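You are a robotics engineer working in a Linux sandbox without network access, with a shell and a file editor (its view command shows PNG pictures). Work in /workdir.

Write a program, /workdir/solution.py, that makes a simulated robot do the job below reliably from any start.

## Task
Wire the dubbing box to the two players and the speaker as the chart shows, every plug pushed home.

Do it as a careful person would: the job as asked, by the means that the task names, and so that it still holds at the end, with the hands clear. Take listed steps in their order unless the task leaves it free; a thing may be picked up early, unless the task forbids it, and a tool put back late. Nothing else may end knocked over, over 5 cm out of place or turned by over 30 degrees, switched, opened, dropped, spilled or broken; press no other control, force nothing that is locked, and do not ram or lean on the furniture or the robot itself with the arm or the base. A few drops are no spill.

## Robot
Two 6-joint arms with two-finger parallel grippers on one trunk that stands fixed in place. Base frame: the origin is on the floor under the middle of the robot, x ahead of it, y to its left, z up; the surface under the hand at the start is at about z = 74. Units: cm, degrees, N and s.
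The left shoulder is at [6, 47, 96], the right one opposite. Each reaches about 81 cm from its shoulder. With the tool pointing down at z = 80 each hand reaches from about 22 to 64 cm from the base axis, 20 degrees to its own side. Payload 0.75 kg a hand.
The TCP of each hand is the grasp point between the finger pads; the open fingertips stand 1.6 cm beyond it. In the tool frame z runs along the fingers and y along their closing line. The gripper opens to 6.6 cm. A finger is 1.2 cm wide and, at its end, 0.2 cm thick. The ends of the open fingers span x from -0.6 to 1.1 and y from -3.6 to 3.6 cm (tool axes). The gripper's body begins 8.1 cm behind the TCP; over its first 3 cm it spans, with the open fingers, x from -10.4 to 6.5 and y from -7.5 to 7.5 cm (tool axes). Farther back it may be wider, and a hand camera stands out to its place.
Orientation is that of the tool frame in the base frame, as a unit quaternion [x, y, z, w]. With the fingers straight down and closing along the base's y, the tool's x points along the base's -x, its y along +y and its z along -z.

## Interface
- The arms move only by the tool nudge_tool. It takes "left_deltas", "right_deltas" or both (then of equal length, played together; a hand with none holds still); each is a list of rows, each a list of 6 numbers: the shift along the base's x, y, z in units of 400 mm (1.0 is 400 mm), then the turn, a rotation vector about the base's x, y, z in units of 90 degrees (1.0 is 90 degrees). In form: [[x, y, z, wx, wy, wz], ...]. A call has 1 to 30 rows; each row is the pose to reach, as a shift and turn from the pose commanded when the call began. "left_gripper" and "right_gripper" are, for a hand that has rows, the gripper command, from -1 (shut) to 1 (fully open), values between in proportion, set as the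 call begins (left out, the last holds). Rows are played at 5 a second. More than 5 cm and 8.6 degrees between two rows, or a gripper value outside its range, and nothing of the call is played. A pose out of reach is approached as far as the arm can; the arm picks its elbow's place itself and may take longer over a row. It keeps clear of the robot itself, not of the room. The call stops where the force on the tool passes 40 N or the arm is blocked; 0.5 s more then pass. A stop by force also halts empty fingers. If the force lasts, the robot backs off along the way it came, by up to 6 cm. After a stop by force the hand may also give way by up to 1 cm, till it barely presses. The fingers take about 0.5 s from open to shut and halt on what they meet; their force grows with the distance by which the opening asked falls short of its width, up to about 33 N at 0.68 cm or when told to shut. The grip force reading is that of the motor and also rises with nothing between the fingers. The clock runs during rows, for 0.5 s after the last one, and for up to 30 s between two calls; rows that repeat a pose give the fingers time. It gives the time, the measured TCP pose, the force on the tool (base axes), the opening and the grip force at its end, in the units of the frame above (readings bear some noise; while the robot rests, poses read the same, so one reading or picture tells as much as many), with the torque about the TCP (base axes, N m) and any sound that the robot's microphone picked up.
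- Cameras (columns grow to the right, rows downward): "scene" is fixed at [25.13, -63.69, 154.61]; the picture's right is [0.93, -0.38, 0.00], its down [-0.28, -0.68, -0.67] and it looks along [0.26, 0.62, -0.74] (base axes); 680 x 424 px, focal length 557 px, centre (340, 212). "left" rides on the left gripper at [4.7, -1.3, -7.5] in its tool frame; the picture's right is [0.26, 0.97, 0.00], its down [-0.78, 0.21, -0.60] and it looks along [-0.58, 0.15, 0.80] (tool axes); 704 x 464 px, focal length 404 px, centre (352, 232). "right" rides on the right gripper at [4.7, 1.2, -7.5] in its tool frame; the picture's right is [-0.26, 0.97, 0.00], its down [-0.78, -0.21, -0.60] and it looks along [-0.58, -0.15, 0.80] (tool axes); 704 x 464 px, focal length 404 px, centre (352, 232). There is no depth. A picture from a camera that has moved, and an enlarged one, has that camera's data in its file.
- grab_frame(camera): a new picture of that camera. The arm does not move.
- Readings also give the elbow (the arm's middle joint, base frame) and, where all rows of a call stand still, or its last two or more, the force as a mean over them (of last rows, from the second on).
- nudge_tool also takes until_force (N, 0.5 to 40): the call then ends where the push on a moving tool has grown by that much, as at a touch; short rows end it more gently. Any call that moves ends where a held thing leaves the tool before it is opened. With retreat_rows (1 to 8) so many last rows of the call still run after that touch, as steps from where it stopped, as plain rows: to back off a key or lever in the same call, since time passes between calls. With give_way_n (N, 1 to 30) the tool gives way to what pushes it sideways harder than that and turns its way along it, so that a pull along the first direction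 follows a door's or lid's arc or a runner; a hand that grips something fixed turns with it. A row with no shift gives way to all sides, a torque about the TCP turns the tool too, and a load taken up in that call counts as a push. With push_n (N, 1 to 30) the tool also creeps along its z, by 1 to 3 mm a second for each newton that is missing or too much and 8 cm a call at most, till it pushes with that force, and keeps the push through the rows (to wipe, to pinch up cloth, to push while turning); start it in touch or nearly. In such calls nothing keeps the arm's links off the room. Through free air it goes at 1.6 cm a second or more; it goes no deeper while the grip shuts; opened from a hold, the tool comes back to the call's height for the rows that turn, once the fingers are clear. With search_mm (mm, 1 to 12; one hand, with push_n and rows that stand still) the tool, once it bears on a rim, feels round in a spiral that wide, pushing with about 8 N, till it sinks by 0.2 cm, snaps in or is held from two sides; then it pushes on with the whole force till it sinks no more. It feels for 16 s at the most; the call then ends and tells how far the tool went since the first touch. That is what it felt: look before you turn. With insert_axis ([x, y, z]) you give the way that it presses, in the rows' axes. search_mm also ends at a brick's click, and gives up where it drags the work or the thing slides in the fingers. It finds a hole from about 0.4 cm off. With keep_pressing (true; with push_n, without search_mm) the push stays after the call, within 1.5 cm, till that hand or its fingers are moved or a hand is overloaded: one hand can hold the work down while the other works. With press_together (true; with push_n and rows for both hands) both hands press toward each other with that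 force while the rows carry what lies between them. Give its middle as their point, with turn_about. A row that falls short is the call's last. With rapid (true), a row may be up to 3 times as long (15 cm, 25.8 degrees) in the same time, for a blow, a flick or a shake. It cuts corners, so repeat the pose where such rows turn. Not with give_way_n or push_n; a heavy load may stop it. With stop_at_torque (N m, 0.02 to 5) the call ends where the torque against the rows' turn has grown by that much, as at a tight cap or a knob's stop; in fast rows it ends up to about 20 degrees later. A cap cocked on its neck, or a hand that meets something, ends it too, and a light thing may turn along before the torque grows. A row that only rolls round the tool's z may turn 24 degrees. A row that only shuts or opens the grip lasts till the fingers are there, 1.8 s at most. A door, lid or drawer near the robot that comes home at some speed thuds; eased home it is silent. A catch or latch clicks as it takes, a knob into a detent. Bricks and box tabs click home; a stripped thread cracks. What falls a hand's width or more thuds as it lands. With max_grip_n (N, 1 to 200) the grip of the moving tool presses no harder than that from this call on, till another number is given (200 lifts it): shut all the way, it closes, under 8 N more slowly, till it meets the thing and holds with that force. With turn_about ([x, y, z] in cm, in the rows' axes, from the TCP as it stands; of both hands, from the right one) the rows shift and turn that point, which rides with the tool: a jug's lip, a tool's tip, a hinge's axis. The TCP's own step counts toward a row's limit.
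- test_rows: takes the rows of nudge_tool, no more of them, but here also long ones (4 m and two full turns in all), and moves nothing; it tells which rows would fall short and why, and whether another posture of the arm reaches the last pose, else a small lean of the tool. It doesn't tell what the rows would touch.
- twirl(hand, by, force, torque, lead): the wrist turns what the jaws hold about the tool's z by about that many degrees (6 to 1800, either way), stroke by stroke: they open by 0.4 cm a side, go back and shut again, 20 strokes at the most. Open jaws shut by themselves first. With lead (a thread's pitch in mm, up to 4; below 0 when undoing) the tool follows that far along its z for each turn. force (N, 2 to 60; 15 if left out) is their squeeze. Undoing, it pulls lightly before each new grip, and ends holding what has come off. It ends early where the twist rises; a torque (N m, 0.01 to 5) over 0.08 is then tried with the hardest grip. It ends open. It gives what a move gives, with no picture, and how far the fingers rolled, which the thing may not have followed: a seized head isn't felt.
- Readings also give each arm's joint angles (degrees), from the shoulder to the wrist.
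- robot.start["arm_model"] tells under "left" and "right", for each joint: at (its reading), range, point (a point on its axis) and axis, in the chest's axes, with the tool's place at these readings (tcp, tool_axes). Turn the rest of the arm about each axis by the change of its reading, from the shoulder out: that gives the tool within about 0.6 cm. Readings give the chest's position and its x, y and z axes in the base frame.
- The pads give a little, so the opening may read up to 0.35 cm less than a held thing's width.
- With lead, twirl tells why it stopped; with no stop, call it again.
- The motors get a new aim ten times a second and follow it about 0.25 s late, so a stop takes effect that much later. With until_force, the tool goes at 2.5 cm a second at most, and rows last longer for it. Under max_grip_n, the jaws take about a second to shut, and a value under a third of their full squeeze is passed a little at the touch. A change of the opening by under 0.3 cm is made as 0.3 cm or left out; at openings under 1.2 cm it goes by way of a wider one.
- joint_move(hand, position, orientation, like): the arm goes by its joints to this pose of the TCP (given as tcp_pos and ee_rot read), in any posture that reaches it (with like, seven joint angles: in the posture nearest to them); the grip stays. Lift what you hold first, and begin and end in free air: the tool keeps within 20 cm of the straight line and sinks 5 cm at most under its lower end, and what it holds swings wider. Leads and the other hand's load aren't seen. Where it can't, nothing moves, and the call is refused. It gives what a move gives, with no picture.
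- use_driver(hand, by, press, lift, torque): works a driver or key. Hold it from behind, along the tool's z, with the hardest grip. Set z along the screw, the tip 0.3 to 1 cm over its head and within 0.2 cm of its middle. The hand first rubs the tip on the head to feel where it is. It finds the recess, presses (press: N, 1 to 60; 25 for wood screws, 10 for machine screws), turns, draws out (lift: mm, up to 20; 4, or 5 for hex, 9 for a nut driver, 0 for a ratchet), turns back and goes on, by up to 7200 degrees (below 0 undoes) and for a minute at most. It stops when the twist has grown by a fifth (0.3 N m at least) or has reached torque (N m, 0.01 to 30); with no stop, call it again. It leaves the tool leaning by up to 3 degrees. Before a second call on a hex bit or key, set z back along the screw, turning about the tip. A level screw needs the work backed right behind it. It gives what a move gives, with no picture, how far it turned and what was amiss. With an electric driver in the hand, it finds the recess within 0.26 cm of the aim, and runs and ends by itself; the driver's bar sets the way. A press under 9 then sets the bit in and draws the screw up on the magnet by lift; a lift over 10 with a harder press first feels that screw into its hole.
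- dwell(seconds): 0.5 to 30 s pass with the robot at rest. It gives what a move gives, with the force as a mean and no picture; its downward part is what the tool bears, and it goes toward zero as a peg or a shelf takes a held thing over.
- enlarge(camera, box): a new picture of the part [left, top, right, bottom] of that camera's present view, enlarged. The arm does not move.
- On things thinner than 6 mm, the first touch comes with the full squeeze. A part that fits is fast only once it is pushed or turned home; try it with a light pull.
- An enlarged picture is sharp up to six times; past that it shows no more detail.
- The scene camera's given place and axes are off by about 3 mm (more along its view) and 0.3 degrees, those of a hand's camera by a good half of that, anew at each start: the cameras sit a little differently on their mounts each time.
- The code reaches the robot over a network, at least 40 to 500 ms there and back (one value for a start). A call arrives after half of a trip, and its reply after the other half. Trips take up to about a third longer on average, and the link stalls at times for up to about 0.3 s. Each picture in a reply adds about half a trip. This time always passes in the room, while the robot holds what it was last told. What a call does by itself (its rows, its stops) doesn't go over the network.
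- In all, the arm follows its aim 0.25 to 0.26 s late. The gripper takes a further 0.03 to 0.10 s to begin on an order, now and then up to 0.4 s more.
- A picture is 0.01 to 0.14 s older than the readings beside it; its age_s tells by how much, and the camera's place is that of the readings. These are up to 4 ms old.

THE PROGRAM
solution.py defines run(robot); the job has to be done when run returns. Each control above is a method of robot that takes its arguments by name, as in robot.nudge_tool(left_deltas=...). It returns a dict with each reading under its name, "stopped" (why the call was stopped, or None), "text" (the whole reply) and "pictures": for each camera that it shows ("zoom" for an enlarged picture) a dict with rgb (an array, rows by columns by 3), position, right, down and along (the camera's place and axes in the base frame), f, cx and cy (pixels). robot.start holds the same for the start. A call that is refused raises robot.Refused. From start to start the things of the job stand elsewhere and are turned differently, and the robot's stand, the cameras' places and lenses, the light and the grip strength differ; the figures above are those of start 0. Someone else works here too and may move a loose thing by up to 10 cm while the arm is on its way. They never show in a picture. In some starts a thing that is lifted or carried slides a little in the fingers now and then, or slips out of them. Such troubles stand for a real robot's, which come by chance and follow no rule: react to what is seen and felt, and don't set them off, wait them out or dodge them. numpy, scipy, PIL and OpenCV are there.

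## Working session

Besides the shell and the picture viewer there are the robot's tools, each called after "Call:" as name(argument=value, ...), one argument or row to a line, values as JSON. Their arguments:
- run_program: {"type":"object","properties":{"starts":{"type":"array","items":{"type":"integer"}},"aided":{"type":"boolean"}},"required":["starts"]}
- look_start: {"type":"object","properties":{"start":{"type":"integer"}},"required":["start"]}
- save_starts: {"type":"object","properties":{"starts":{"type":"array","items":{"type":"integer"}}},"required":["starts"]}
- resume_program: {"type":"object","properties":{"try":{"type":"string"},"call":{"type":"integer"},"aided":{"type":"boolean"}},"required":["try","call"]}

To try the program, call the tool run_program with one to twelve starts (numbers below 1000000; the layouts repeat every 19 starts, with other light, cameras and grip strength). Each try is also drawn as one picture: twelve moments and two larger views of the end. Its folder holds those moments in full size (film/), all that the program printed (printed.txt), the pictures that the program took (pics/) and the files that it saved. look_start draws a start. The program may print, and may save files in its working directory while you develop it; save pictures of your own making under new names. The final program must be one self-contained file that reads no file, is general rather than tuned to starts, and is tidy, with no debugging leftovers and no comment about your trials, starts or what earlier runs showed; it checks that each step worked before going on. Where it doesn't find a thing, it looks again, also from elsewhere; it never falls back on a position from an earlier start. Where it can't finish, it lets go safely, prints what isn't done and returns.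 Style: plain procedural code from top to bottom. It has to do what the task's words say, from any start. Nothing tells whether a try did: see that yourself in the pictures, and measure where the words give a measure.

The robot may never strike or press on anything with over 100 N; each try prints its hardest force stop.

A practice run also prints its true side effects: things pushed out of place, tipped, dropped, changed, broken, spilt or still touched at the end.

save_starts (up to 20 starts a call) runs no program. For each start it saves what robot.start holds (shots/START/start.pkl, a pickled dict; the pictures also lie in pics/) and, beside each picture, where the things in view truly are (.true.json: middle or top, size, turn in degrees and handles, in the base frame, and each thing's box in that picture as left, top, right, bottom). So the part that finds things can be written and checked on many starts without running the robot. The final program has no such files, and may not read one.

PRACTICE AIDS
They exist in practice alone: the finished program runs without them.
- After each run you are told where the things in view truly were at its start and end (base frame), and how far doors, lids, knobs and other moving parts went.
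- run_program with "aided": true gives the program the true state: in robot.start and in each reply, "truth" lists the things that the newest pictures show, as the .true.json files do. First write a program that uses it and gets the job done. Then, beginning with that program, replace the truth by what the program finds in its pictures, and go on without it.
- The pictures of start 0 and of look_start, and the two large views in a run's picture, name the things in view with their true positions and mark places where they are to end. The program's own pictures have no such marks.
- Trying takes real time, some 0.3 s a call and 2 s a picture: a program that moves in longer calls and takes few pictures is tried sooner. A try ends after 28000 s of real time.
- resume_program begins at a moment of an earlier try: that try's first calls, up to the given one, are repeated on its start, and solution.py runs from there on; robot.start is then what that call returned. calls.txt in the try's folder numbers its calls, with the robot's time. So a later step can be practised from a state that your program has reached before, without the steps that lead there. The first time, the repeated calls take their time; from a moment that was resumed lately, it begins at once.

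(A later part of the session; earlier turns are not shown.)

```bash
cd /workdir && cat src/p5_c*.py
```

```text
# ---------------------------------------------------------------- taking and laying down

HIGHEST_LIFT = 56.0
SNAG = 7            # N; a rise of the pull that tells of a caught cord
LIGHT_GRIP = 6      # N; a lead that catches on something slips out of this grip before it can drag a unit along


def grip_place(cell, plug):
    """How far along its body a plug is best taken, with the least of other cords in the fingers' way."""
    view = plug["sights"][0][0]
    mask, places = lead_mask(cell, view), np.array([-0.4, -0.65, -0.1, -0.9])
    taken = np.array([clutter(view, mask, plug["middle"] + s * plug["axis"], plug["axis"], 0.85) for s in places])
    D("  clutter", taken)  #DBG
    return places[np.argmin(taken + 0.2 * np.abs(places - places[0]))]


def close_on(arm, p, axes):
    """Lower the open fingers to a pose and shut them. False if they don't get there."""
    above = p + 1.4 * unit(UP - axes[2, 1] * axes[:, 1])
    for _ in range(3):
        if not move(arm, (above, axes), opening=PICK_OPENING):
            return False
        aside = abs((tool_pose(arm)[0] - p) @ axes[:, 1])
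        if aside < 0.2:
            break
    if aside > 0.6 or not move(arm, (p, axes), step=0.4, load=np.zeros(6)):
        return False
    D("  down", (tool_pose(arm)[0] - p) @ axes, (tool_pose(arm)[0] - p)[2], arm["force"])  #DBG
    if arm["force"][2] > 20:
        ease_off(arm)
    return -1.0 < (tool_pose(arm)[0] - p)[2] < 0.75 and grip(arm, 0)


def pick_up(cell, arm, plug, lean, backwards, roll):
    """Take a lying plug by its body and lift it."""
    held = dict(ideal_hold(lean, backwards, grip_place(cell, plug)), colour=plug["colour"])
    p, axes = holding_pose(held, plug["middle"], plug["axis"], roll)
    if not travel(cell, arm, p + 1.3 * (UP - axes[:, 2]), axes, 3.0):
        return False
    view = look(arm)
    sight = (view, colour_signal(view, plug["colour"])[0])
    again = fit_lying(cell, plug["sights"] + [sight], plug["colour"], plug["middle"], plug["axis"])
    D("  pick refit", again["middle"] - plug["middle"], "h", again["middle"][2] - cell["table"], "pitch", again["axis"][2], again["match"], plug["match"])  #DBG
    if again["match"] < 0.62 * plug["match"]:
        return False
    p, axes = above_table(cell, *holding_pose(held, again["middle"] - 0.1 * UP, again["axis"], roll), -0.3 - 0.5 * abs(roll))
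    if not close_on(arm, p, axes) or not 0.95 < arm["opening"] < 1.4:
        D("  bad grip", arm["opening"])  #DBG
        let_go(arm)
        return False
    arm["held"] = dict(held, middle=held["middle"] - max((tool_pose(arm)[0] - p)[2], 0) * UP @ axes)
    return lift_clear(cell, arm, plug)


def lift_clear(cell, arm, plug):
    """Lift the plug just taken. If another cord comes up with it, put it back and have it towed out from there."""
    p, axes = tool_pose(arm)
    for lift in (2 * (UP - axes[:, 2]), 4 * UP):
        view = shift_tool(arm, lift, step=1.0) and measure_held(arm)
        if not view or tries(cell, plug["middle"]) > 2 or not caught_cord(cell, view, arm["held"]):
            return bool(view)
    D("  CAUGHT")  #DBG
    move(arm, (p + 1.2 * UP, axes), step=1.0, load=np.zeros(6))
    let_go(arm)
    if tries(cell, plug["middle"]) == 0:
        cell["tried"].append(plug["middle"])
    return False


def let_go(arm):
    """Open the fingers a little and draw them back."""
    arm["held"] = None
    for _ in range(3):
        if arm["opening"] < PICK_OPENING - 0.4:
            grip(arm, PICK_OPENING, max_grip_n=200)
    return shift_tool(arm, 1.2 * UP - 2.8 * tool_pose(arm)[1][:, 2], step=1.0)


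def carry(cell, arm, p, axes):
    """Lift the held plug till its lead hangs clear of the others. Come down to a pose so that the cord is laid out behind."""
    colour = arm["held"]["colour"]
    over = p - min(0.3 * CORD_LENGTH[colour], 15) * unit(axes @ arm["held"]["axis"] * [1, 1, 0])
    over[0] = max(over[0] - max(12 - clearance(cell, over), 0), min(p[0], PLATFORM_FRONT + 16))
    out = (over - arm["shoulder"]) * [1, 1, 0]
    over -= unit(out) * max(np.linalg.norm(out) - max(np.linalg.norm((p - arm["shoulder"])[:2]), 48), 0)
    tops = np.array([tool_pose(arm)[0], over])
    tops[0, 0] = max(tops[0, 0], middle_line(cell))
    cell["last seen"][colour][-1] = over
    for top in tops:
        top[2] = cell["table"] + min(CORD_LENGTH[colour] + 11, HIGHEST_LIFT) / (1 + cell["slips"] % 3)
        while slack(cell, colour, top) < 6 + 0.15 * CORD_LENGTH[colour] and top[2] > cell["table"] + CRUISE_HEIGHT:
            top[2] -= 1
    D("  carry", tops[0].round(), tops[1].round(), p.round())  #DBG
    arrived = go_round(cell, arm, p, axes, 0, tops, max_grip_n=LIGHT_GRIP)
    grip(arm, 0, max_grip_n=200)
    return arrived and arm["opening"] > 0.15


def lay_down(cell, arm, plan):
    """Lay the held plug on the table: at a handy place, or failing that, where it lay."""
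    plug = plan["plug"]
    back = holding_pose(arm["held"], plug["middle"], plug["axis"], plan["grasp"][2])
    for pose in (plan_laying(cell, arm, plan), back):
        if pose and arm["opening"] > 0.15 and carry(cell, arm, pose[0] + 3 * UP, pose[1]):
            move(arm, above_table(cell, *pose, 0.3), step=0.8, load=np.zeros(6))
            return True
    return False


def plan_pinch(cell, view, cord, pull=np.zeros(3)):
    """At which of these points a cord is best pinched for a pull, with which arm and in what pose. None if at none."""
    mask, least, best = lead_mask(cell, view), np.inf, None
    for k in range(2, len(cord) - 1):
        axis = unit(cord[k - 1] - cord[k + 1])
        cost = 0.15 * k + 10 * clutter(view, mask, cord[k], axis, 0.6) + 3 * tries(cell, cord[k])
        for arm, lean, backwards in product(cell["arms"].values(), np.radians([0, 20, -20]), (False, True)):
            if cost < least:
                held = ideal_hold(lean, backwards, 0.0)
                taking, roll = best_roll(cell, arm, held, cord[k] + 0.3 * UP, axis, (0, 6, -6), 80)
                taking += cost + abs(lean) + 0.5 * arm["parked"]
                p, axes = holding_pose(held, cord[k] + 0.3 * UP, axis, roll)
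                if taking < least and pull.any():
                    taking += awkwardness(cell, arm, *towing_pose(arm, p, axes, pull + 3 * UP), hand_points(PICK_OPENING))
                if taking < least:
                    least, best = taking, (k, arm, p, axes)
    D("  tow", len(cord), least, best and best[0])  #DBG
    return best


def towing_pose(arm, p, axes, shift):
    return forward(arm, raised(arm, inverse(arm, p, axes), p + shift))


def plan_pull(cell, plug, behind, arm, p, axes):
    """The best shift of a tool that holds a cord so far behind its plug. It never stretches the cord from its plugged end."""
    colour, hidden, points = plug["colour"], "hidden" in plug, hand_points(PICK_OPENING)
    spot, pulls = p + axes @ GRIP_POINT, []
    tail = min(slack(cell, colour, spot), CORD_LENGTH[colour]) if hidden else behind - SLEEVE_END
    for length, heading in product(range(9, 42, 4), np.radians(range(0, 360, 10))):
        pull = length * level(heading)
        towards, spare = spot + pull - plug["middle"], slack(cell, colour, spot + pull) - tail
        drawn = np.linalg.norm(towards) - tail
        after = plug["middle"] + max(drawn, 0) * unit(towards)
        cost = 0.3 * max(abs(after[0] - middle_line(cell)) - 4, 0) + 0.1 * max(12 - abs(after[1]), abs(after[1]) - 35, 0)
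        cost += 0.5 * max(7 - drawn, 0) + max(3 - spare, 0) + 0.08 * length
        if hidden:      # a hanging end slides back unless the cord is laid out well away from the edge
            cost += 0.3 * max(middle_line(cell) + 4 - (spot + pull)[0], 0) + 0.25 * min(spare, 30)
        if spare > 0 and clearance(cell, spot + pull) > 6:
            pulls.append((cost, pull))
    best = (np.inf, None)
    for cost, pull in sorted(pulls, key=lambda option: option[0]):
        if cost < best[0]:
            poses = [towing_pose(arm, p, axes, shift) for shift in (0.4 * pull + 2 * UP, pull)]
            cost += max(awkwardness(cell, arm, *pose, points) for pose in poses) + np.linalg.norm(poses[1][0] - p - pull)
            best = (cost, pull) if cost < best[0] else best
    D("  pull", best[0], spot, best[1])  #DBG
    return best[1]


def take_cord(arm, p, axes):
    """Pinch a cord with the fingertips. One that stands off the table is felt for higher up."""
    if not close_on(arm, p, axes):
        return False
    for _ in range(4):
        if arm["opening"] < 0.1:
            grip(arm, PICK_OPENING)
            shift_tool(arm, 0.6 * UP, step=0.3)
            grip(arm, 0)
            D("  regrip", tool_pose(arm)[0] - p, arm["opening"])  #DBG
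    return 0.1 <= arm["opening"] < 0.55


def drag_cord(cell, arm, p, axes, pull, limit):
    """Pinch a cord and draw it over the table; the pull ends where the force grows by the limit. False if it isn't had."""
    cell["tried"].append(p + axes @ GRIP_POINT)
    if not travel(cell, arm, p + 2.5 * UP, axes, PICK_OPENING):
        return False
    p, axes = above_table(cell, p - UP, axes, -0.3)
    taken = take_cord(arm, p, axes)
    D("  cord grip", tool_pose(arm)[0] - p, arm["opening"], arm["force"], taken)  #DBG
    if taken:
        shifts = 2 * UP + np.linspace(2 * unit(pull), pull + UP, int(np.linalg.norm(pull) / 9.5) + 2)
        first, *stages = (towing_pose(arm, p, axes, shift) for shift in shifts)
        move(arm, (p + 2 * UP, axes), first, step=1.2, max_grip_n=LIGHT_GRIP)
        cell["snags"] += not all(move(arm, stage, until_force=limit) for stage in stages)
        D("  towed", arm["opening"], tool_pose(arm)[0] - p)  #DBG
        look(arm)  #DBG
    return let_go(arm) and taken


def tow(cell, plug):
    """Draw a plug that can't be taken as it lies into the open, by its cord."""
    for view, cord in along_cord(cell, plug):
        pinch = plan_pinch(cell, view, cord)
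        pull = pinch and plan_pull(cell, plug, *pinch)
        if pull is not None:
            towed = drag_cord(cell, *pinch[1:], pull, SNAG + 2 * min(cell["snags"], 3))
            cell["last seen"][plug["colour"]] += [plug["middle"] + 0.5 * pull] * towed
            return towed
    return False


def haul_in(cell, colour, mirages=()):
    """Draw in a lead whose loose end is out of sight or out of reach. False if its cord can't be had anywhere."""
    return any(tow(cell, end) for end in hidden_ends(cell, colour, mirages))


def unweave(cell, colour, others):
    """Draw a lead out by its bight if it crosses all these others. Lifted along with them, it could slide off the table."""
    cell.update(tried=[], snags=0)
    for _ in range(3):
        plugs = find_plugs(cell, colour, 1, [])
        traces = list(along_cord(cell, plugs[0])) if plugs else []
        D(" WEAVE", [[int(cords_cross(cell, view, colour, other)) for view, _ in traces] for other in others], [len(cord) for _, cord in traces])  #DBG
        if not all(any(cords_cross(cell, view, colour, other) for view, _ in traces) for other in others):
            return
        cord = traces[-1][1]
        bight = np.argmax(np.linalg.norm(cord - cord[0], axis=1))
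        x, y, _ = cord[bight]
        pull = np.array([middle_line(cell) - 2 - x, np.clip(y + np.copysign(33, y - cord[0, 1]), -52, 30) - y, 0])
        if abs(pull[1]) < 8:
            return
        view = look_down(cell, cord[bight])
        pinch = view and plan_pinch(cell, view, cord[max(bight - 3, 0):bight + 4], pull)
        D("  bight", cord[bight], pull, pinch and pinch[1]["hand"])  #DBG
        if pinch and drag_cord(cell, *pinch[1:], pull, 3 * SNAG):
            cell["last seen"][colour] = [plugs[0]["middle"] + pull]
```

```bash
cd /workdir && cat src/p7*.py
```

```text
# ---------------------------------------------------------------- the job

# The wiring chart: each lead's two sockets. The leads are listed in the order in which they are laid.
CHART = {"red": ("tape RIGHT", "port 1"), "yellow": ("video VIDEO", "port 6"), "white": ("tape LEFT", "port 2"),
         "blue": ("video LEFT", "port 5"), "orange": ("video RIGHT", "port 4"), "green": ("speaker INPUT", "port 3")}

# Poses of the left hand from which it surveys the units (x, y, z, heading, lean, roll); the right hand's are mirrored.
SURVEY = [(28, 38, 97, 0, 10, 0), (28, 25, 100, -40, 0, 0), (30, 20, 92, -45, 25, 0),
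          (31, 2, 92, -15, 20, -30), (30, 10, 95, 35, 10, 0), (30, 22, 90, 0, 25, 15)]

# Nothing new is begun after so many seconds, or once an arm has so often run into something unforeseen.
TIME_LIMIT, BUMP_LIMIT = 3000, 8


def must_stop(cell):
    return any(arm["clock"] > TIME_LIMIT or arm["bumps"] >= BUMP_LIMIT for arm in cell["arms"].values())


def survey(cell):
    """Look at the units from several sides with both hands; find the sockets and the arms' errors."""
    arms = cell["arms"].values()
    for arm in arms:
        arm["parked"] = move(arm, parking_pose(arm), step=3.5, opening=FULL_OPENING)
    for change in ((0, 0, 0, 0, 0, 0), (3, 5, 1, 8, 4, 0), (-2, -4, 3, -5, -6, 0)):
        for arm in arms:
            for pose in np.add(SURVEY, change) * [1, arm["side"], 1, arm["side"], 1, arm["side"]]:
                move(arm, (pose[:3], tool_frame(*np.radians(pose[3:]))), step=3.5)
                view = look(arm)
                cell["views"].append(dict(view, collars=find_collars(view)))
            arm["parked"] = move(arm, parking_pose(arm), step=3.5)
            arm["cast"] = white_balance(cell["views"][-len(SURVEY):])
        found = calibrate(cell) and np.bincount(SOCKET_UNIT, cell["sightings"]).min() >= 2
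        if "fit" in cell: D("survey", found, "table", cell["table"], cell["sightings"], (cell["units"] * [1, 1, 57.3]).ravel(), cell["fit"][1].mean())  #DBG
        if found:
            return True
    return False


def look_over_table(cell):
    """Note where the plugs of all leads lie."""
    for view in sweep(cell, [np.array([middle_line(cell), y, cell["table"]]) for y in (26, -26)]):
        for colour, spots in cell["last seen"].items():
            for plug in find_lying(cell, view, colour):
                if plug["sureness"] > 0.82 and all(np.linalg.norm((plug["middle"] - spot)[:2]) > 1.6 for spot in spots):
                    spots.append(plug["middle"])
        if all(len(spots) >= 2 for spots in cell["last seen"].values()):
            break
    D("overview", {colour: len(spots) for colour, spots in cell["last seen"].items()})  #DBG


def confirm(cell, plan, sockets):
    """Look closely at the chosen plug with the hand that is to take it, and plan anew. None if it is not there."""
    for only in (False, True):
        if plan["cost"] == np.inf:
            break
        arm = plan["arm"]
        plug = look_closely(cell, arm, plan["plug"], plan["grasp"][1])
        plan = plug and plan_move(cell, [plug], sockets, [arm["hand"]] if only else HANDS)
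        if plan is None or plan["arm"] is arm:
            break
    return plan


def carry_out(cell, plan):
    """Take a plug and plug it in, or lay it down where it can be taken better."""
    arm, plug, k = plan["arm"], plan["plug"], plan["socket"]
    if pick_up(cell, arm, plug, *plan["grasp"]) and plan["direct"] and plug_in(cell, arm, k):
        if not cell["plugged"][k]:
            press_home(cell, k, plug["colour"])
    elif not arm["held"]:
        cell["tried"].append(plug["middle"])
    else:
        cell["slips"] += plan["direct"]
        if not lay_down(cell, arm, plan):
            D(" LOST")  #DBG
            cell["slips"] += not plan["direct"]
        cell["last seen"][plug["colour"]].append(tool_pose(arm)[0])
        let_go(arm)


def wire_lead(cell, colour, heading):
    """Plug in the ends of one lead that are still loose; heading is the side from which they are looked for."""
    mirages, hauls = [], 0
    cell.update(tried=[], slips=0, snags=0)
    for _ in range(14):
        SAVE(cell)  #DBG
        sockets = [k for k in cell["wiring"][colour] if k not in cell["plugged"]]
        if not sockets or must_stop(cell):
            return
        plugs = find_plugs(cell, colour, len(sockets), mirages, heading)
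        if not plugs:
            hauls += 1
            if hauls > 4 or not haul_in(cell, colour, mirages):
                return
            mirages.clear()
            continue
        first = plan_move(cell, plugs, sockets)
        if first is None:
            return
        cell["last seen"][colour] = [plug["middle"] for plug in sorted(plugs, key=lambda plug: plug is first["plug"])]
        plan = confirm(cell, first, sockets)
        if plan: D(" PLAN", colour, plan["arm"]["hand"], "direct" if plan["direct"] else "for " + plan["plugger"]["hand"], SOCKET_NAME[plan["socket"]], np.degrees(plan["grasp"]), plan["cost"])  #DBG
        if plan is None:
            mirages.append(first["plug"])
        elif plan["cost"] == np.inf or tries(cell, plan["plug"]["middle"]) % 3 == 2:
            cell["tried"].append(plan["plug"]["middle"])
            if not tow(cell, plan["plug"]) and tries(cell, plan["plug"]["middle"]) % 2 == 0:
                haul_in(cell, colour)
        else:
            carry_out(cell, plan)


def left_to_do(cell):
    return ["%s lead in %s" % (colour, SOCKET_NAME[k]) for colour, sockets in cell["wiring"].items() for k in sockets
            if not cell["plugged"].get(k)]


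def run(robot):
    # "plugged" tells, for each socket that holds a plug, whether the plug is home.
    cell = {"arms": {hand: new_arm(robot, hand) for hand in HANDS}, "table": TABLE_HEIGHT, "views": [], "plugged": {},
            "wiring": {colour: [SOCKET_NAME.index(name) for name in names] for colour, names in CHART.items()},
            "last seen": {colour: [] for colour in CHART}}
    if not survey(cell):
        print("Not done: the sockets were not found, so nothing is wired.")
        return
    look_over_table(cell)
    arms = cell["arms"].values()
    colour_of = {k: colour for colour, sockets in cell["wiring"].items() for k in sockets}
    for heading in np.radians([0, 45, -45] * 2):
        for colour in CHART:
            if not any("pop" in arm["heard"] for arm in arms):      # a plug that pops out is seen to first
                wire_lead(cell, colour, heading)
        D("ROUND", left_to_do(cell))  #DBG
        for arm in arms:
            arm["heard"].clear()
        for k in sorted(cell["plugged"]):
            press_home(cell, k, colour_of[k])
        if must_stop(cell) or not left_to_do(cell) and not any("pop" in arm["heard"] for arm in arms):
            break
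    for arm in arms:
        if not arm["parked"] and not park(cell, arm):
            shift_tool(arm, 12 * UP)
    D("END", left_to_do(cell), "cpu", time.process_time())  #DBG
    print("Not done: " + ", ".join(left_to_do(cell)) if left_to_do(cell) else "All twelve plugs are home.")
```

```bash
cd /workdir && cat src/p3_room.py src/p5_b*.py
```

```text
# ---------------------------------------------------------------- finding room to move

# The hand's outline: parts made of rectangular sections (z, least x, most x, half width) in the tool frame.
FINGERS = np.array([[1.6, -0.3, 0.8, 0.25], [0, -0.9, 1.4, 1.1], [-3, -2.1, 2.5, 2.4], [-5.3, -2.8, 3.1, 2.9]])
HAND_PARTS = [[[-7.3, -2.5, 3.2, 7.6], [-9.8, -2.5, 3.2, 7.6]],
              [[-6.6, 4.0, 5.6, 2.6], [-9.0, 4.0, 6.5, 2.6]],
              [[-9.2, -10.4, -10.0, 2.3], [-10.7, -11.1, -6.4, 2.3], [-11.6, -11.5, 2.5, 2.5], [-13.4, -8.0, 3.0, 3.0]],
              [[-15.0, -3.8, 3.8, 3.8], [-23.0, -3.8, 3.8, 3.8]]]
PLATFORM_FRONT, PLATFORM_TOP = 17.3, 83.6           # the slab on which the arms stand
GRIP_POINT = np.array([0.25, 0.0, 1.1])             # where a plug's axis passes between the fingertips
CRUISE_HEIGHT = 8.0


def hand_points(opening):
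    points = []
    for part in [FINGERS + [0, 0, 0, opening / 2]] + HAND_PARTS:
        for first, last in zip(part, part[1:]):
            for z, low, high, half in np.linspace(first, last, 4):
                for y in np.linspace(-half, half, int(half) + 2):
                    points += [(low, y, z), (high, y, z)]
                points += [((low + high) / 2, half, z), ((low + high) / 2, -half, z)]
    return np.array(points)


def outside(*gaps):
    """Distance from a block, given the distances from its faces; negative inside it."""
    gaps = np.array(np.broadcast_arrays(*gaps))
    return np.linalg.norm(np.maximum(gaps, 0), axis=0) + np.minimum(gaps.max(0), 0)


def room_from_robot(arm, points):
    out = np.linalg.norm(points[..., :2] - arm["shoulder"][:2], axis=-1)
    above = points[..., 2] - PLATFORM_TOP
    return np.min([outside(points[..., 0] - PLATFORM_FRONT, above), outside(out - 11, above - 4),
                   outside(out - 8.5, above - 35)], 0)


def room_from_units(cell, points):
    """Distance of points from the units and from the plugs that sit in them."""
    gaps = []
    for owner, (x, y, heading) in enumerate(cell["units"]):
        into, along, up = np.moveaxis((points - [x, y, cell["table"]]) @ about(2, heading), -1, 0)
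        beside = np.maximum(along - UNIT_LEFT[owner], UNIT_RIGHT[owner] - along)
        gaps.append(outside(-into, beside, up - UNIT_HEIGHT[owner]))
        for k in cell["plugged"]:
            if SOCKET_UNIT[k] == owner:
                gaps.append(outside(-into - 3.5, np.hypot(along - SOCKET_PLACE[k], up - SOCKET_HEIGHT) - 0.55))
    return np.min(gaps, 0)


def room(cell, arm, postures, points):
    """The least distance of these points of the tool from anything solid, for each posture."""
    true, read = (p[..., None, :] + points @ np.swapaxes(axes, -1, -2)
                  for p, axes in (forward(arm, postures), forward(arm, postures - arm["error"][:6])))
    return np.min([room_from_units(cell, true), room_from_robot(arm, true), room_from_robot(arm, read)], (0, -1))


def awkwardness(cell, arm, p, axes, points=None, margin=0.4):
    """What speaks against a tool pose: a stretched arm, a straight wrist, little room. Infinite if it can't be had."""
    q = inverse(arm, p, axes)
    if np.any(q < JOINT_LOW) or np.any(q > JOINT_HIGH):
        return np.inf
    cost = np.sum(np.maximum(1 - np.minimum(q - JOINT_LOW, JOINT_HIGH - q) / np.radians([15, 5, 18, 15, 16, 15]), 0) ** 2)
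    if points is None:
        return 2 * cost
    spare = room(cell, arm, q, points) - margin
    return 2 * cost + 2 * max(1 - spare / 0.8, 0) ** 2 if spare > 0 else np.inf


def place_tcp(arm, postures, places):
    """Change the postures' three big joints so that the TCP comes to these places."""
    q = np.array(postures, float)
    for _ in range(8):
        p = forward(arm, q[:, None] + 1e-4 * np.eye(4, 6, -1))[0]
        slopes = (p[:, 1:] - p[:, :1]) / 1e-4
        step = np.linalg.solve(slopes @ slopes.transpose(0, 2, 1) + 4 * np.eye(3), slopes @ (places - p[:, 0])[..., None])
        q[:, :3] += np.clip(step[..., 0], -0.3, 0.3)
        q[:, 2] = np.maximum(q[:, 2], JOINT_LOW[2] - 0.1)
    return q


def raised(arm, q, place):
    """The posture with the TCP at another place. The tool keeps its axes if the arm reaches so, else the wrist yields."""
    upright = np.clip(q + wrap(inverse(arm, place, forward(arm, q)[1]) - q), JOINT_LOW + 0.1, JOINT_HIGH - 0.1)
    if upright[2] > JOINT_LOW[2] + 0.2:
        return place_tcp(arm, [upright], place)[0]
    swing, _, _, twist, most, spin = upright
    postures = place_tcp(arm, [[swing, 0, np.pi / 2 - bend / 3, twist, bend, spin] for bend in np.linspace(most, 0.5, 6)], place)
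    return next((posture for posture in postures if posture[2] > JOINT_LOW[2] + 0.15), postures[-1])


def route(arm, stops, step):
    """Postures from stop to stop: the TCP goes straight and the wrist's joints turn evenly."""
    path = [stops[0]]
    for first, last in zip(stops, stops[1:]):
        ends = forward(arm, np.array([first, last]))[0]
        count = int(np.ceil(max(np.linalg.norm(ends[1] - ends[0]) / step, np.abs(last - first).max() / 0.125) - 0.02))
        if count:
            path += list(place_tcp(arm, np.linspace(first, last, count + 1), np.linspace(*ends, count + 1))[1:])
    return np.array(path + [stops[-1]] * (len(path) == 1))


def travel(cell, arm, p, axes, opening):
    """Bring the tool to a pose by a way that keeps clear of everything, with the other arm out of the way."""
    for other in cell["arms"].values():
        if other is not arm and not other["parked"] and not park(cell, other):
            return False
    arm["parked"] = False
    return go_round(cell, arm, p, axes, opening)


def go_round(cell, arm, p, axes, opening, tops=None, **options):
    """Go up, across and down to a pose; tops are the least high places at which the way across begins and ends."""
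    ends = np.array([joints(arm), inverse(arm, p, axes)])
    places = forward(arm, ends)[0]
    points = hand_points(max(arm["opening"], opening or 0))
    if arm["held"]:
        points = np.vstack([points, arm["held"]["middle"] + PIN_TIP * arm["held"]["axis"]])
    at_ends = np.minimum(room(cell, arm, ends, points), 2.0) - 0.2
    cruise = cell["table"] + CRUISE_HEIGHT * (np.linalg.norm((places[1] - places[0])[:2]) > 7)
    ways = []
    for lift, back in sorted(product((0, 4, 8, 13, 20), (0, 3, 7, 12)), key=lambda way: 1.3 * way[0] + way[1]):
        via = np.array(places if tops is None else tops)
        via[:, 2] = np.maximum(via[:, 2], cruise + lift)
        via[:, 0] += np.clip(middle_line(cell) - via[:, 0], -back, back)
        stops = [ends[0], raised(arm, ends[0], via[0]), raised(arm, ends[1], via[1]), ends[1]]
        path = route(arm, stops, 2.5 if arm["held"] else 3.8)
        gone = np.linalg.norm(forward(arm, path)[0][:, None] - places, axis=-1)
        wanted = np.minimum((at_ends + 0.15 * gone).min(1), 2.0)
        ways.append((np.min(room(cell, arm, path, points) - wanted), path))
        if ways[-1][0] > 0:
            break
    spare, path = max(ways, key=lambda way: way[0])
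    if len(ways) > 1: D("   way", len(ways), lift, back, spare)  #DBG
    if spare < -1.5 or not follow(arm, path, opening=opening, **options):
        return False
    if np.linalg.norm(tool_pose(arm)[0] - p) > 2:
        D("   off", tool_pose(arm)[0] - p)  #DBG
        move(arm, (p, axes))
    return np.linalg.norm(tool_pose(arm)[0] - p) < 2.5


def park(cell, arm):
    arm["parked"] = go_round(cell, arm, *parking_pose(arm), None)
    return arm["parked"]


def parking_pose(arm):
    return arm["shoulder"] + [22, -7 * arm["side"], 6], tool_frame(0, 0)


def middle_line(cell):
    """The x half way between the robot's platform and the units."""
    return (PLATFORM_FRONT + cell["units"][2, 0]) / 2


def vantage(cell, arm, spot, distance, heading, lean, opening):
    """The tool pose, as near as may be to the one described, from which the spot shows between the fingers."""
    points, sight = hand_points(opening), unit([0.6, 0, 2.0] - arm["eye"])
    changes = np.array(list(product((0, 25, -25, 50, -50, 90, -90, 135, -135, 180), (0, 12, -12, 24, -24, 36, 48),
                                    (0, 15, -15, 30, -30), (0, 3, 7))))
    costs = np.abs(changes) @ [1 / 40, 1 / 20, 1 / 15, 1 / 5]
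    for k in np.argsort(costs, kind="stable"):
        axes = tool_frame(*np.radians(changes[k, :3]) + [heading, lean, 0])
        eye = spot - (distance + changes[k, 3]) * axes @ sight
        p = eye - axes @ arm["eye"]
        if (axes @ sight)[2] < -0.6 and awkwardness(cell, arm, p, axes, points, 1.0) < 3:
            line = np.linspace(spot, eye, 12)[2:]
            if min(room_from_robot(arm, line).min(), room_from_units(cell, line).min()) > 0.3:
                return costs[k], p, axes
    return np.inf, None, None


# ---------------------------------------------------------------- searching the table

def look_down(cell, spot, heading=0.0):
    """A picture of the table round a spot, by whichever arm has the better view of it."""
    spot = np.array([max(spot[0] - 2, PLATFORM_FRONT + 1.5), spot[1], cell["table"]])
    spot[0] -= np.clip(3 - clearance(cell, spot), 0, 10)
    lean = np.radians(np.interp(spot[0] - PLATFORM_FRONT, [2, 12], [-36, -12]))
    options = [(vantage(cell, arm, spot, 28, heading, lean, FULL_OPENING), arm) for arm in cell["arms"].values()
               if arm["side"] * spot[1] > -16]
    (cost, p, axes), arm = min(options, key=lambda option: option[0][0] + 1.5 * option[1]["parked"])
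    return look(arm) if cost < np.inf and travel(cell, arm, p, axes, FULL_OPENING) else None


def near_edge(cell, step):
    """Points along the near edge of the table, as far as it is not under the robot's platform."""
    near, left = table_corner(cell)
    return np.array([(max(near, PLATFORM_FRONT) + 2, y, cell["table"]) for y in np.arange(left - 2, -62, -step)])


def sweep(cell, hints, heading=0.0):
    """Pictures that together show the whole table in front of the units, beginning with the hinted spots."""
    grid = np.vstack([near_edge(cell, 4) + [x, 0, 0] for x in range(0, 40, 3)])
    hints = np.array([np.r_[hint[:2], cell["table"]] for hint in hints])
    unseen = np.vstack([hints, grid[clearance(cell, grid) > 3]])
    margin = np.array([[1.5, 2.5, 0], [1.5, -2.5, 0], [-1.5, 2.5, 0], [-1.5, -2.5, 0], [0, 0, 0]])
    while len(unseen):
        far = np.linalg.norm(unseen[:, None] - hints, axis=2).min(1)
        spot = unseen[far.argmin()]
        if far.min() > 0:
            spot = unseen[np.linalg.norm(unseen - spot, axis=1) < 14].mean(0)
        view = look_down(cell, spot, heading)
        apart = np.linalg.norm(unseen - spot, axis=1)
        seen = apart < apart.min() + 4
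        if view:
            seen |= in_sight(cell, view, unseen[:, None] + margin).all(1) & (unit(unseen - view["at"])[:, 2] < -0.65)
            yield view
        unseen = unseen[~seen]


def loose_plugs(cell, view, colour):
    """The plugs of a colour in a picture, without those that stand in sockets."""
    seated = np.array([seated_middle(cell, k) - view["at"] for k in cell["wiring"][colour] if k in cell["plugged"]])
    return [plug for plug in find_lying(cell, view, colour)
            if all(np.linalg.norm(np.cross(ray, unit(plug["middle"] - view["at"]))) > 1.6 for ray in seated)]


def find_plugs(cell, colour, count, mirages, heading=0.0):
    """Look for a lead's loose plugs: where they were last seen and, if none is there, all over the table."""
    hints = cell["last seen"][colour][::-1] or [np.array([middle_line(cell), 0, cell["table"]])]
    plugs = []
    number = 0  #DBG
    for number, view in enumerate(sweep(cell, hints, heading), 1):
        for plug in loose_plugs(cell, view, colour):
            if sum(np.linalg.norm(plug["middle"] - other["middle"]) < 2 for other in mirages) < 1 + (plug["sureness"] > 0.9):
                same = [other for other in plugs if np.linalg.norm((plug["middle"] - other["middle"])[:2]) < 1.2]
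                if not same:
                    plugs.append(plug)
                elif plug["sureness"] > same[0]["sureness"]:
                    same[0].update(plug)
        sure = sum(plug["sureness"] > 0.8 for plug in plugs)
        if sure >= count or (sure and number >= len(hints)) or (plugs and colour != "white" and number > len(hints)):
            break
    plugs = sorted(plugs, key=lambda plug: -plug["sureness"])
    D(" found", colour, number, [(f["middle"].round(1), int(np.degrees(bearing(f["axis"]))), round(float(f["sureness"]), 2)) for f in plugs[:3]], TRUE(colour))  #DBG
    return plugs[:count]


def look_closely(cell, arm, plug, backwards):
    """The plug as seen from just above it, or None if it is not there."""
    heading = bearing(plug["axis"]) + np.pi * backwards
    cost, p, axes = vantage(cell, arm, plug["middle"], 15, heading, 0, 5.0)
    if cost == np.inf or not travel(cell, arm, p, axes, 5.0):
        return None
    found = loose_plugs(cell, look(arm), plug["colour"])
    D("  close", cost, [(f["middle"], int(np.degrees(bearing(f["axis"]))), round(float(f["sureness"]), 2)) for f in found[:3]], TRUE(plug["colour"]))  #DBG
    found = [(np.linalg.norm(other["middle"] - plug["middle"]), other) for other in found
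             if other["sureness"] > (0.7 if plug["colour"] == "white" else 0.6)]
    gap, nearest = min(found, key=lambda pair: pair[0] - 10 * pair[1]["sureness"], default=(np.inf, None))
    return nearest if gap < 5 else None


def along_cord(cell, plug):
    """Follow a cord by eye from its plug. Yields each picture, with the cord's points as far as they are known by then."""
    colour, cord = plug["colour"], plug["middle"] + np.outer([SLEEVE_END + 1, SLEEVE_END], plug["axis"])
    for _ in range(6):
        heading = bearing(cord[-1] - cord[-2])
        view = look_down(cell, cord[-1] + 5 * level(heading))
        more = trace_cord(cell, view, colour, cord[-1], heading) if view else []
        if len(more) < 4 or len(cord) > CORD_LENGTH[colour]:
            return
        cord = np.vstack([cord[:-1], more])[:CORD_LENGTH[colour] + 1]
        yield view, cord[1:]


def hidden_plug(colour, before, last):
    """A stand-in for a plug, at the place where its cord is last seen."""
    axis = unit(last - before)
    D("  cord end", last, axis)  #DBG
    return {"colour": colour, "middle": last - SLEEVE_END * axis, "axis": axis, "hidden": True}


def hidden_ends(cell, colour, mirages):
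    """Places from which to haul a lead in: where it leaves the open table, where a plug seemed to be, where it lies far out."""
    edge = near_edge(cell, 0.2) + CORD_RADIUS * UP
    for spot in near_edge(cell, 7)[1::2]:
        view = look_down(cell, spot + [6, 0, 0])
        shares = sample(colour_share(cell, view, colour), project(view, edge)) * in_sight(cell, view, edge) if view else []
        for crossing in edge[find_peaks(shares, height=0.6, distance=15)[0]]:
            cord = max((trace_cord(cell, view, colour, crossing, heading) for heading in (0, 0.9, -0.9)), key=len)
            if len(cord) > 2:
                yield hidden_plug(colour, cord[2], cord[0])
    for plug in mirages:
        yield dict(plug, hidden=True)
    for k in set(cell["wiring"][colour]) & set(cell["plugged"]):
        seated = {"colour": colour, "middle": seated_middle(cell, k), "axis": socket_axes(cell, k)[:, 0]}
        for _, cord in list(along_cord(cell, seated))[-1:]:
            far = np.argmax([np.linalg.norm(point - cord[0]) - 5 * tries(cell, point) for point in cord[1:]])
            yield hidden_plug(colour, cord[far], cord[far + 1])
```

```bash
cd /workdir && cat src/p1_arm.py
```

```text
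"""Wires the dubbing box to the two players and the speaker.

The hand cameras first survey the sockets, which also shows each arm's joint and camera errors. Then, lead by
lead, each plug is found, picked up, measured in the fingers, lined up with its socket and pushed in till it snaps.
Plugs that lie badly are towed or laid down anew. At the end every socket is looked at once more.
"""
from itertools import product

import cv2
import numpy as np
from scipy import ndimage
from scipy.optimize import least_squares
from scipy.signal import find_peaks
from scipy.spatial.transform import Rotation

HANDS = ("left", "right")
SIDE = {"left": 1, "right": -1}
UP = np.array([0.0, 0.0, 1.0])

# The arm: lengths in cm, joint limits in the angles that forward() takes.
UPPER_ARM, FOREARM, HAND_LENGTH = 30.58, 30.0, 19.97
JOINT_LOW = np.radians([-120, -80, 29, -125, 14, -168])
JOINT_HIGH = np.radians([120, 79, 155, 125, 117, 168])
FULL_OPENING = 6.6
STIFFNESS = 100 * np.degrees([1.5, 4.0, 4.6, 0.72, 1.7, 0.4])    # N cm for each radian


# ---------------------------------------------------------------- geometry

def unit(v):
    v = np.asarray(v, float)
    return v / np.linalg.norm(v, axis=-1, keepdims=True)


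def turn_matrix(vector):
    return Rotation.from_rotvec(vector).as_matrix()


def turn_vector(matrix):
    return Rotation.from_matrix(matrix).as_rotvec()


def about(axis, angle):
    """Rotation matrices about the x (0), y (1) or z (2) axis."""
    angle = np.asarray(angle, float)
    i, j = (axis + 1) % 3, (axis + 2) % 3
    m = np.zeros(angle.shape + (3, 3))
    m[..., axis, axis] = 1
    m[..., i, i] = m[..., j, j] = np.cos(angle)
    m[..., j, i] = np.sin(angle)
    m[..., i, j] = -np.sin(angle)
    return m


def wrap(angle):
    return (angle + np.pi) % (2 * np.pi) - np.pi


def level(heading):
    return np.stack([np.cos(heading), np.sin(heading), np.zeros_like(heading)], -1)


def bearing(direction):
    return np.arctan2(direction[1], direction[0])


def tool_frame(heading, lean, roll=0.0):
    """Tool axes over a level line: the fingers lean forward along it and are rolled about it."""
    return about(2, heading) @ about(0, roll) @ about(1, np.pi - lean)


def forward(arm, q):
    """TCP and tool axes for joint angles (any number of postures at once)."""
    upper = about(2, q[..., 0]) @ about(1, q[..., 1])
    fore = upper @ about(1, q[..., 2])
    tool = fore @ about(2, q[..., 3]) @ about(1, q[..., 4]) @ about(2, q[..., 5])
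    reach = UPPER_ARM * upper[..., 2] + FOREARM * fore[..., 2] + HAND_LENGTH * tool[..., 2]
    return arm["shoulder"] + reach, tool


def inverse(arm, p, axes, near=None):
    """Joint angles for a tool pose; out of reach, those of the stretched arm."""
    wrist = p - HAND_LENGTH * axes[:, 2] - arm["shoulder"]
    out = np.hypot(wrist[0], wrist[1])
    span = np.clip(np.hypot(out, wrist[2]), 1.0, UPPER_ARM + FOREARM - 1e-6)
    swing = np.arctan2(wrist[1], wrist[0])
    lift = np.arctan2(out, wrist[2]) - np.arccos((UPPER_ARM**2 + span**2 - FOREARM**2) / (2 * UPPER_ARM * span))
    bend = np.arccos((span**2 - UPPER_ARM**2 - FOREARM**2) / (2 * UPPER_ARM * FOREARM))
    m = (about(2, swing) @ about(1, lift + bend)).T @ axes
    q = np.array([swing, lift, bend, np.arctan2(m[1, 2], m[0, 2]),
                  np.arccos(np.clip(m[2, 2], -1, 1)), np.arctan2(m[2, 1], -m[2, 0])])
    if near is not None:
        flipped = np.r_[q[:3], wrap(q[3] + np.pi), -q[4], wrap(q[5] + np.pi)]
        if np.abs(flipped - near).sum() < np.abs(q - near).sum():
            return flipped
    return q


def jacobian(arm, q, point=(0, 0, 0)):
    """Shift (cm) and turn of a point of the tool for each radian of each joint."""
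    p, axes = forward(arm, q + 1e-5 * np.vstack([np.zeros(6), np.eye(6)]))
    p = p + axes @ np.asarray(point, float)
    return np.hstack([p[1:] - p[0], turn_vector(axes[1:] @ axes[0].T)]).T / 1e-5


# ---------------------------------------------------------------- arms and cameras

def camera_axes(picture):
    axes = np.stack([picture["right"], picture["down"], picture["along"]], 1)
    return Rotation.from_matrix(axes).as_matrix()


def new_arm(robot, hand):
    """All that is known about one arm. Its joint and camera errors are measured later."""
    model, picture = robot.start["arm_model"][hand], robot.start["pictures"][hand]
    chest = np.array(robot.start["chest position"])
    tool = Rotation.from_matrix(np.array(model["tool_axes"]).T).as_matrix()
    arm = {"robot": robot, "hand": hand, "side": SIDE[hand], "shoulder": chest + model["point"][1],
           "eye": tool.T @ (picture["position"] - chest - model["tcp"]),
           "eye_axes": tool.T @ camera_axes(picture), "error": np.zeros(12),
           "f": picture["f"], "size": np.array(picture["rgb"].shape[1::-1]),
           "load": np.zeros(6), "held": None, "parked": False, "heard": set(), "bumps": 0, "trim": np.zeros(2)}
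    take_readings(arm, robot.start)
    arm["aim"] = arm["read"]
    return arm


def take_readings(arm, reply):
    hand = arm["hand"]
    read = np.array(reply[hand + "_joint angles"])[[0, 1, 3, 4, 5, 6]]
    rough = np.radians(read * [-arm["side"], 1, 1, -arm["side"], 1, -arm["side"]])
    axes = Rotation.from_quat(reply[hand + "_ee_rot"]).as_matrix()
    arm["read"] = inverse(arm, np.array(reply[hand + "_tcp_pos"]), axes, rough)
    arm["force"] = np.array(reply.get(hand + "_mean force", reply[hand + "_force"]))
    arm["torque"] = np.array(reply[hand + "_torque"])
    arm["opening"] = reply[hand + "_opening"]
    arm["stopped"], arm["clock"] = reply["stopped"], reply["clock"]
    arm["heard"] |= {sound for sound in ("snap", "pop") if sound in reply["text"]}
    arm["told"] = reply["text"]  #DBG


def joints(arm):
    return arm["read"] + arm["error"][:6]


def tool_pose(arm):
    return forward(arm, joints(arm))


def eye_pose(arm, read, error):
    """Where the hand's camera truly is at these joint readings."""
    p, axes = forward(arm, read + error[:6])
    return p + axes @ (arm["eye"] + error[6:9]), axes @ turn_matrix(error[9:]) @ arm["eye_axes"]


def place_view(view):
    arm = view["arm"]
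    view["at"], view["axes"] = eye_pose(arm, view["read"], arm["error"])
    view["tool"] = forward(arm, view["read"] + arm["error"][:6])
    return view


def make_view(arm, picture):
    axes = camera_axes(picture) @ arm["eye_axes"].T
    read = inverse(arm, picture["position"] - axes @ arm["eye"], axes, arm["read"])
    return place_view({"arm": arm, "read": read, "rgb": picture["rgb"], "f": picture["f"], "opening": arm["opening"],
                       "centre": np.array([picture["cx"], picture["cy"]]) - 0.5})


def look(arm):
    return make_view(arm, arm["robot"].grab_frame(camera=arm["hand"])["pictures"][arm["hand"]])


def look_enlarged(arm, spot, times):
    """An enlarged picture of what lies round a spot."""
    at, axes = eye_pose(arm, arm["read"], arm["error"])
    half = arm["size"] / (2 * times)
    pixel = project({"at": at, "axes": axes, "f": arm["f"], "centre": arm["size"] / 2}, spot)
    pixel = np.clip(pixel, half, arm["size"] - half)
    box = [int(round(edge)) for edge in np.r_[pixel - half, pixel + half]]
    return make_view(arm, arm["robot"].enlarge(camera=arm["hand"], box=box)["pictures"]["zoom"])


def project(view, points):
    local = (np.asarray(points) - view["at"]) @ view["axes"]
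    return view["centre"] + view["f"] * local[..., :2] / np.maximum(local[..., 2:], 0.05)


def sample(image, pixels):
    """The image's values at fractional pixels; zero outside it."""
    flat = np.clip(pixels, -9, 9999).reshape(pixels.shape[0], -1, 2).astype(np.float32)
    return cv2.remap(image, flat, None, cv2.INTER_LINEAR).reshape(pixels.shape[:-1] + image.shape[2:])


# ---------------------------------------------------------------- moving

def play(arm, q):
    """By how much friction holds each joint back; it grows with the arm's reach."""
    out = np.linalg.norm((forward(arm, q)[0] - arm["shoulder"])[:2])
    return np.radians([0.26, 0.35 + 0.0092 * out, 0.15 + 0.004 * out, 0.08, 0.06, 0.2])


def gone_limp(arm, lag):
    """Whether the motors pull far less than they would at this lag: an overloaded arm may drop its aim without notice."""
    torques = -np.r_[arm["force"], 100 * arm["torque"]] @ jacobian(arm, arm["read"])
    strain = STIFFNESS @ lag**2
    return strain > 25 and torques @ lag < 0.35 * strain


def drive(arm, aims, opening=None, touching=False, **options):
    """Send the motors' aim through these joint angles, and keep track of how far the joints trail it."""
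    hand, before = arm["hand"], arm["read"]
    p, axes = forward(arm, np.vstack([arm["aim"], aims]))
    rows = np.hstack([(p[1:] - p[0]) / 40, turn_vector(axes[1:] @ axes[0].T) / (np.pi / 2)])
    options[hand + "_deltas"] = rows.round(7).tolist()
    if opening is not None:
        options[hand + "_gripper"] = float(np.clip(2 * opening / FULL_OPENING - 1, -1, 1))
    try:
        take_readings(arm, arm["robot"].nudge_tool(**options))
        arm["bumps"] += bool(arm["stopped"]) and not arm["load"].any() and "until_force" not in options
    except arm["robot"].Refused:
        D("   !! REFUSED", traceback.format_exc()[-80:])  #DBG
        arm["stopped"] = "refused"
    moved, lag = arm["read"] - before, aims[-1] - arm["read"]
    notes = [l for l in arm["told"].split("\n") if not l.startswith(("left", "right", "chest", "clock", "stops so"))]  #DBG
    if notes: D("   !!", hand, notes, tool_pose(arm)[0])  #DBG
    if arm["load"].any() and gone_limp(arm, lag):
        D("   !! limp", np.degrees(lag), arm["force"], arm["stopped"])  #DBG
        arm["stopped"] = "limp"
    if arm["stopped"]:
        lag = arm["load"] = np.zeros(6)
    elif not touching:
        sliding, slack = np.clip(moved / np.radians(0.15), -1, 1) ** 3, play(arm, arm["read"])
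        expected = sliding * slack + (1 - np.abs(sliding)) * np.clip(lag, -slack, slack)
        trust = 0.6 - 0.25 * np.abs(sliding) + np.abs(moved).max() / np.radians(40)
        lag += np.minimum(trust, 1) * (expected - lag)
    arm["aim"] = arm["read"] + lag
    return not arm["stopped"]


def grip(arm, opening, **options):
    return drive(arm, [arm["aim"]] * 2, opening, touching=True, **options)


def in_rows(arm, first, last):
    """The aims that lead from one to another in steps no longer than a row may be."""
    p, axes = forward(arm, np.array([first, last]))
    length = max(np.linalg.norm(p[1] - p[0]) / 4.7, np.linalg.norm(turn_vector(axes[1] @ axes[0].T)) / 0.14)
    return list(np.linspace(first, last, int(length) + 2)[1:])


def follow(arm, postures, load=None, **options):
    """Move through true postures, the first being the present one, leading each joint by its friction.

    load is the further lead that makes the tool press on something; it changes evenly along the way."""
    lead = np.clip((arm["aim"] - arm["load"] - arm["read"]) / play(arm, postures[0]), -1, 1)
    loads = np.linspace(arm["load"], np.zeros(6) if load is None else load, len(postures))
    aims = [arm["aim"]]
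    for before, q, pressing in zip(postures, postures[1:], loads[1:]):
        lead = np.clip(lead + (q - before) / np.radians(0.025), -1, 1)
        if len(aims) == 1:
            aims += in_rows(arm, aims[0], arm["read"] + lead * play(arm, before) + loads[0])
        aims += in_rows(arm, aims[-1], q - arm["error"][:6] + lead * play(arm, q) + pressing)
    aims, arm["load"] = aims[1:] + aims[-1:], loads[-1]
    return all(drive(arm, aims[first:first + 30], touching=load is not None or first + 30 < len(aims), **options)
               for first in range(0, len(aims), 30))


def move(arm, *poses, step=2.0, **options):
    """Move the tool along straight lines through the poses."""
    postures = [joints(arm)]
    p, axes = tool_pose(arm)
    for goal, goal_axes in poses:
        shift, turn = goal - p, turn_vector(goal_axes @ axes.T)
        count = int(max(np.linalg.norm(shift) / step, np.linalg.norm(turn) / np.radians(6))) + 1
        for part in np.arange(1, count + 1) / count:
            postures.append(inverse(arm, p + part * shift, turn_matrix(part * turn) @ axes, postures[-1]))
        p, axes = goal, goal_axes
    return follow(arm, postures, **options)


def shift_tool(arm, shift, **options):
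    p, axes = tool_pose(arm)
    return move(arm, (p + shift, axes), **options)


def lead_for(arm, point, force):
    """How far the motors' aim must lead the joints for a point of the tool to press with this force."""
    return force @ jacobian(arm, joints(arm), point)[:3] / STIFFNESS


def ease_off(arm):
    """Take the push off. After a hard push a small step comes first, which shows whether the arm still holds its aim."""
    if np.linalg.norm(arm["force"]) > 30:
        drive(arm, [0.92 * arm["aim"] + 0.08 * arm["read"]], touching=True)
    arm["load"] = np.zeros(6)
    drive(arm, in_rows(arm, arm["aim"], arm["read"]) + [arm["read"]], touching=True)
```

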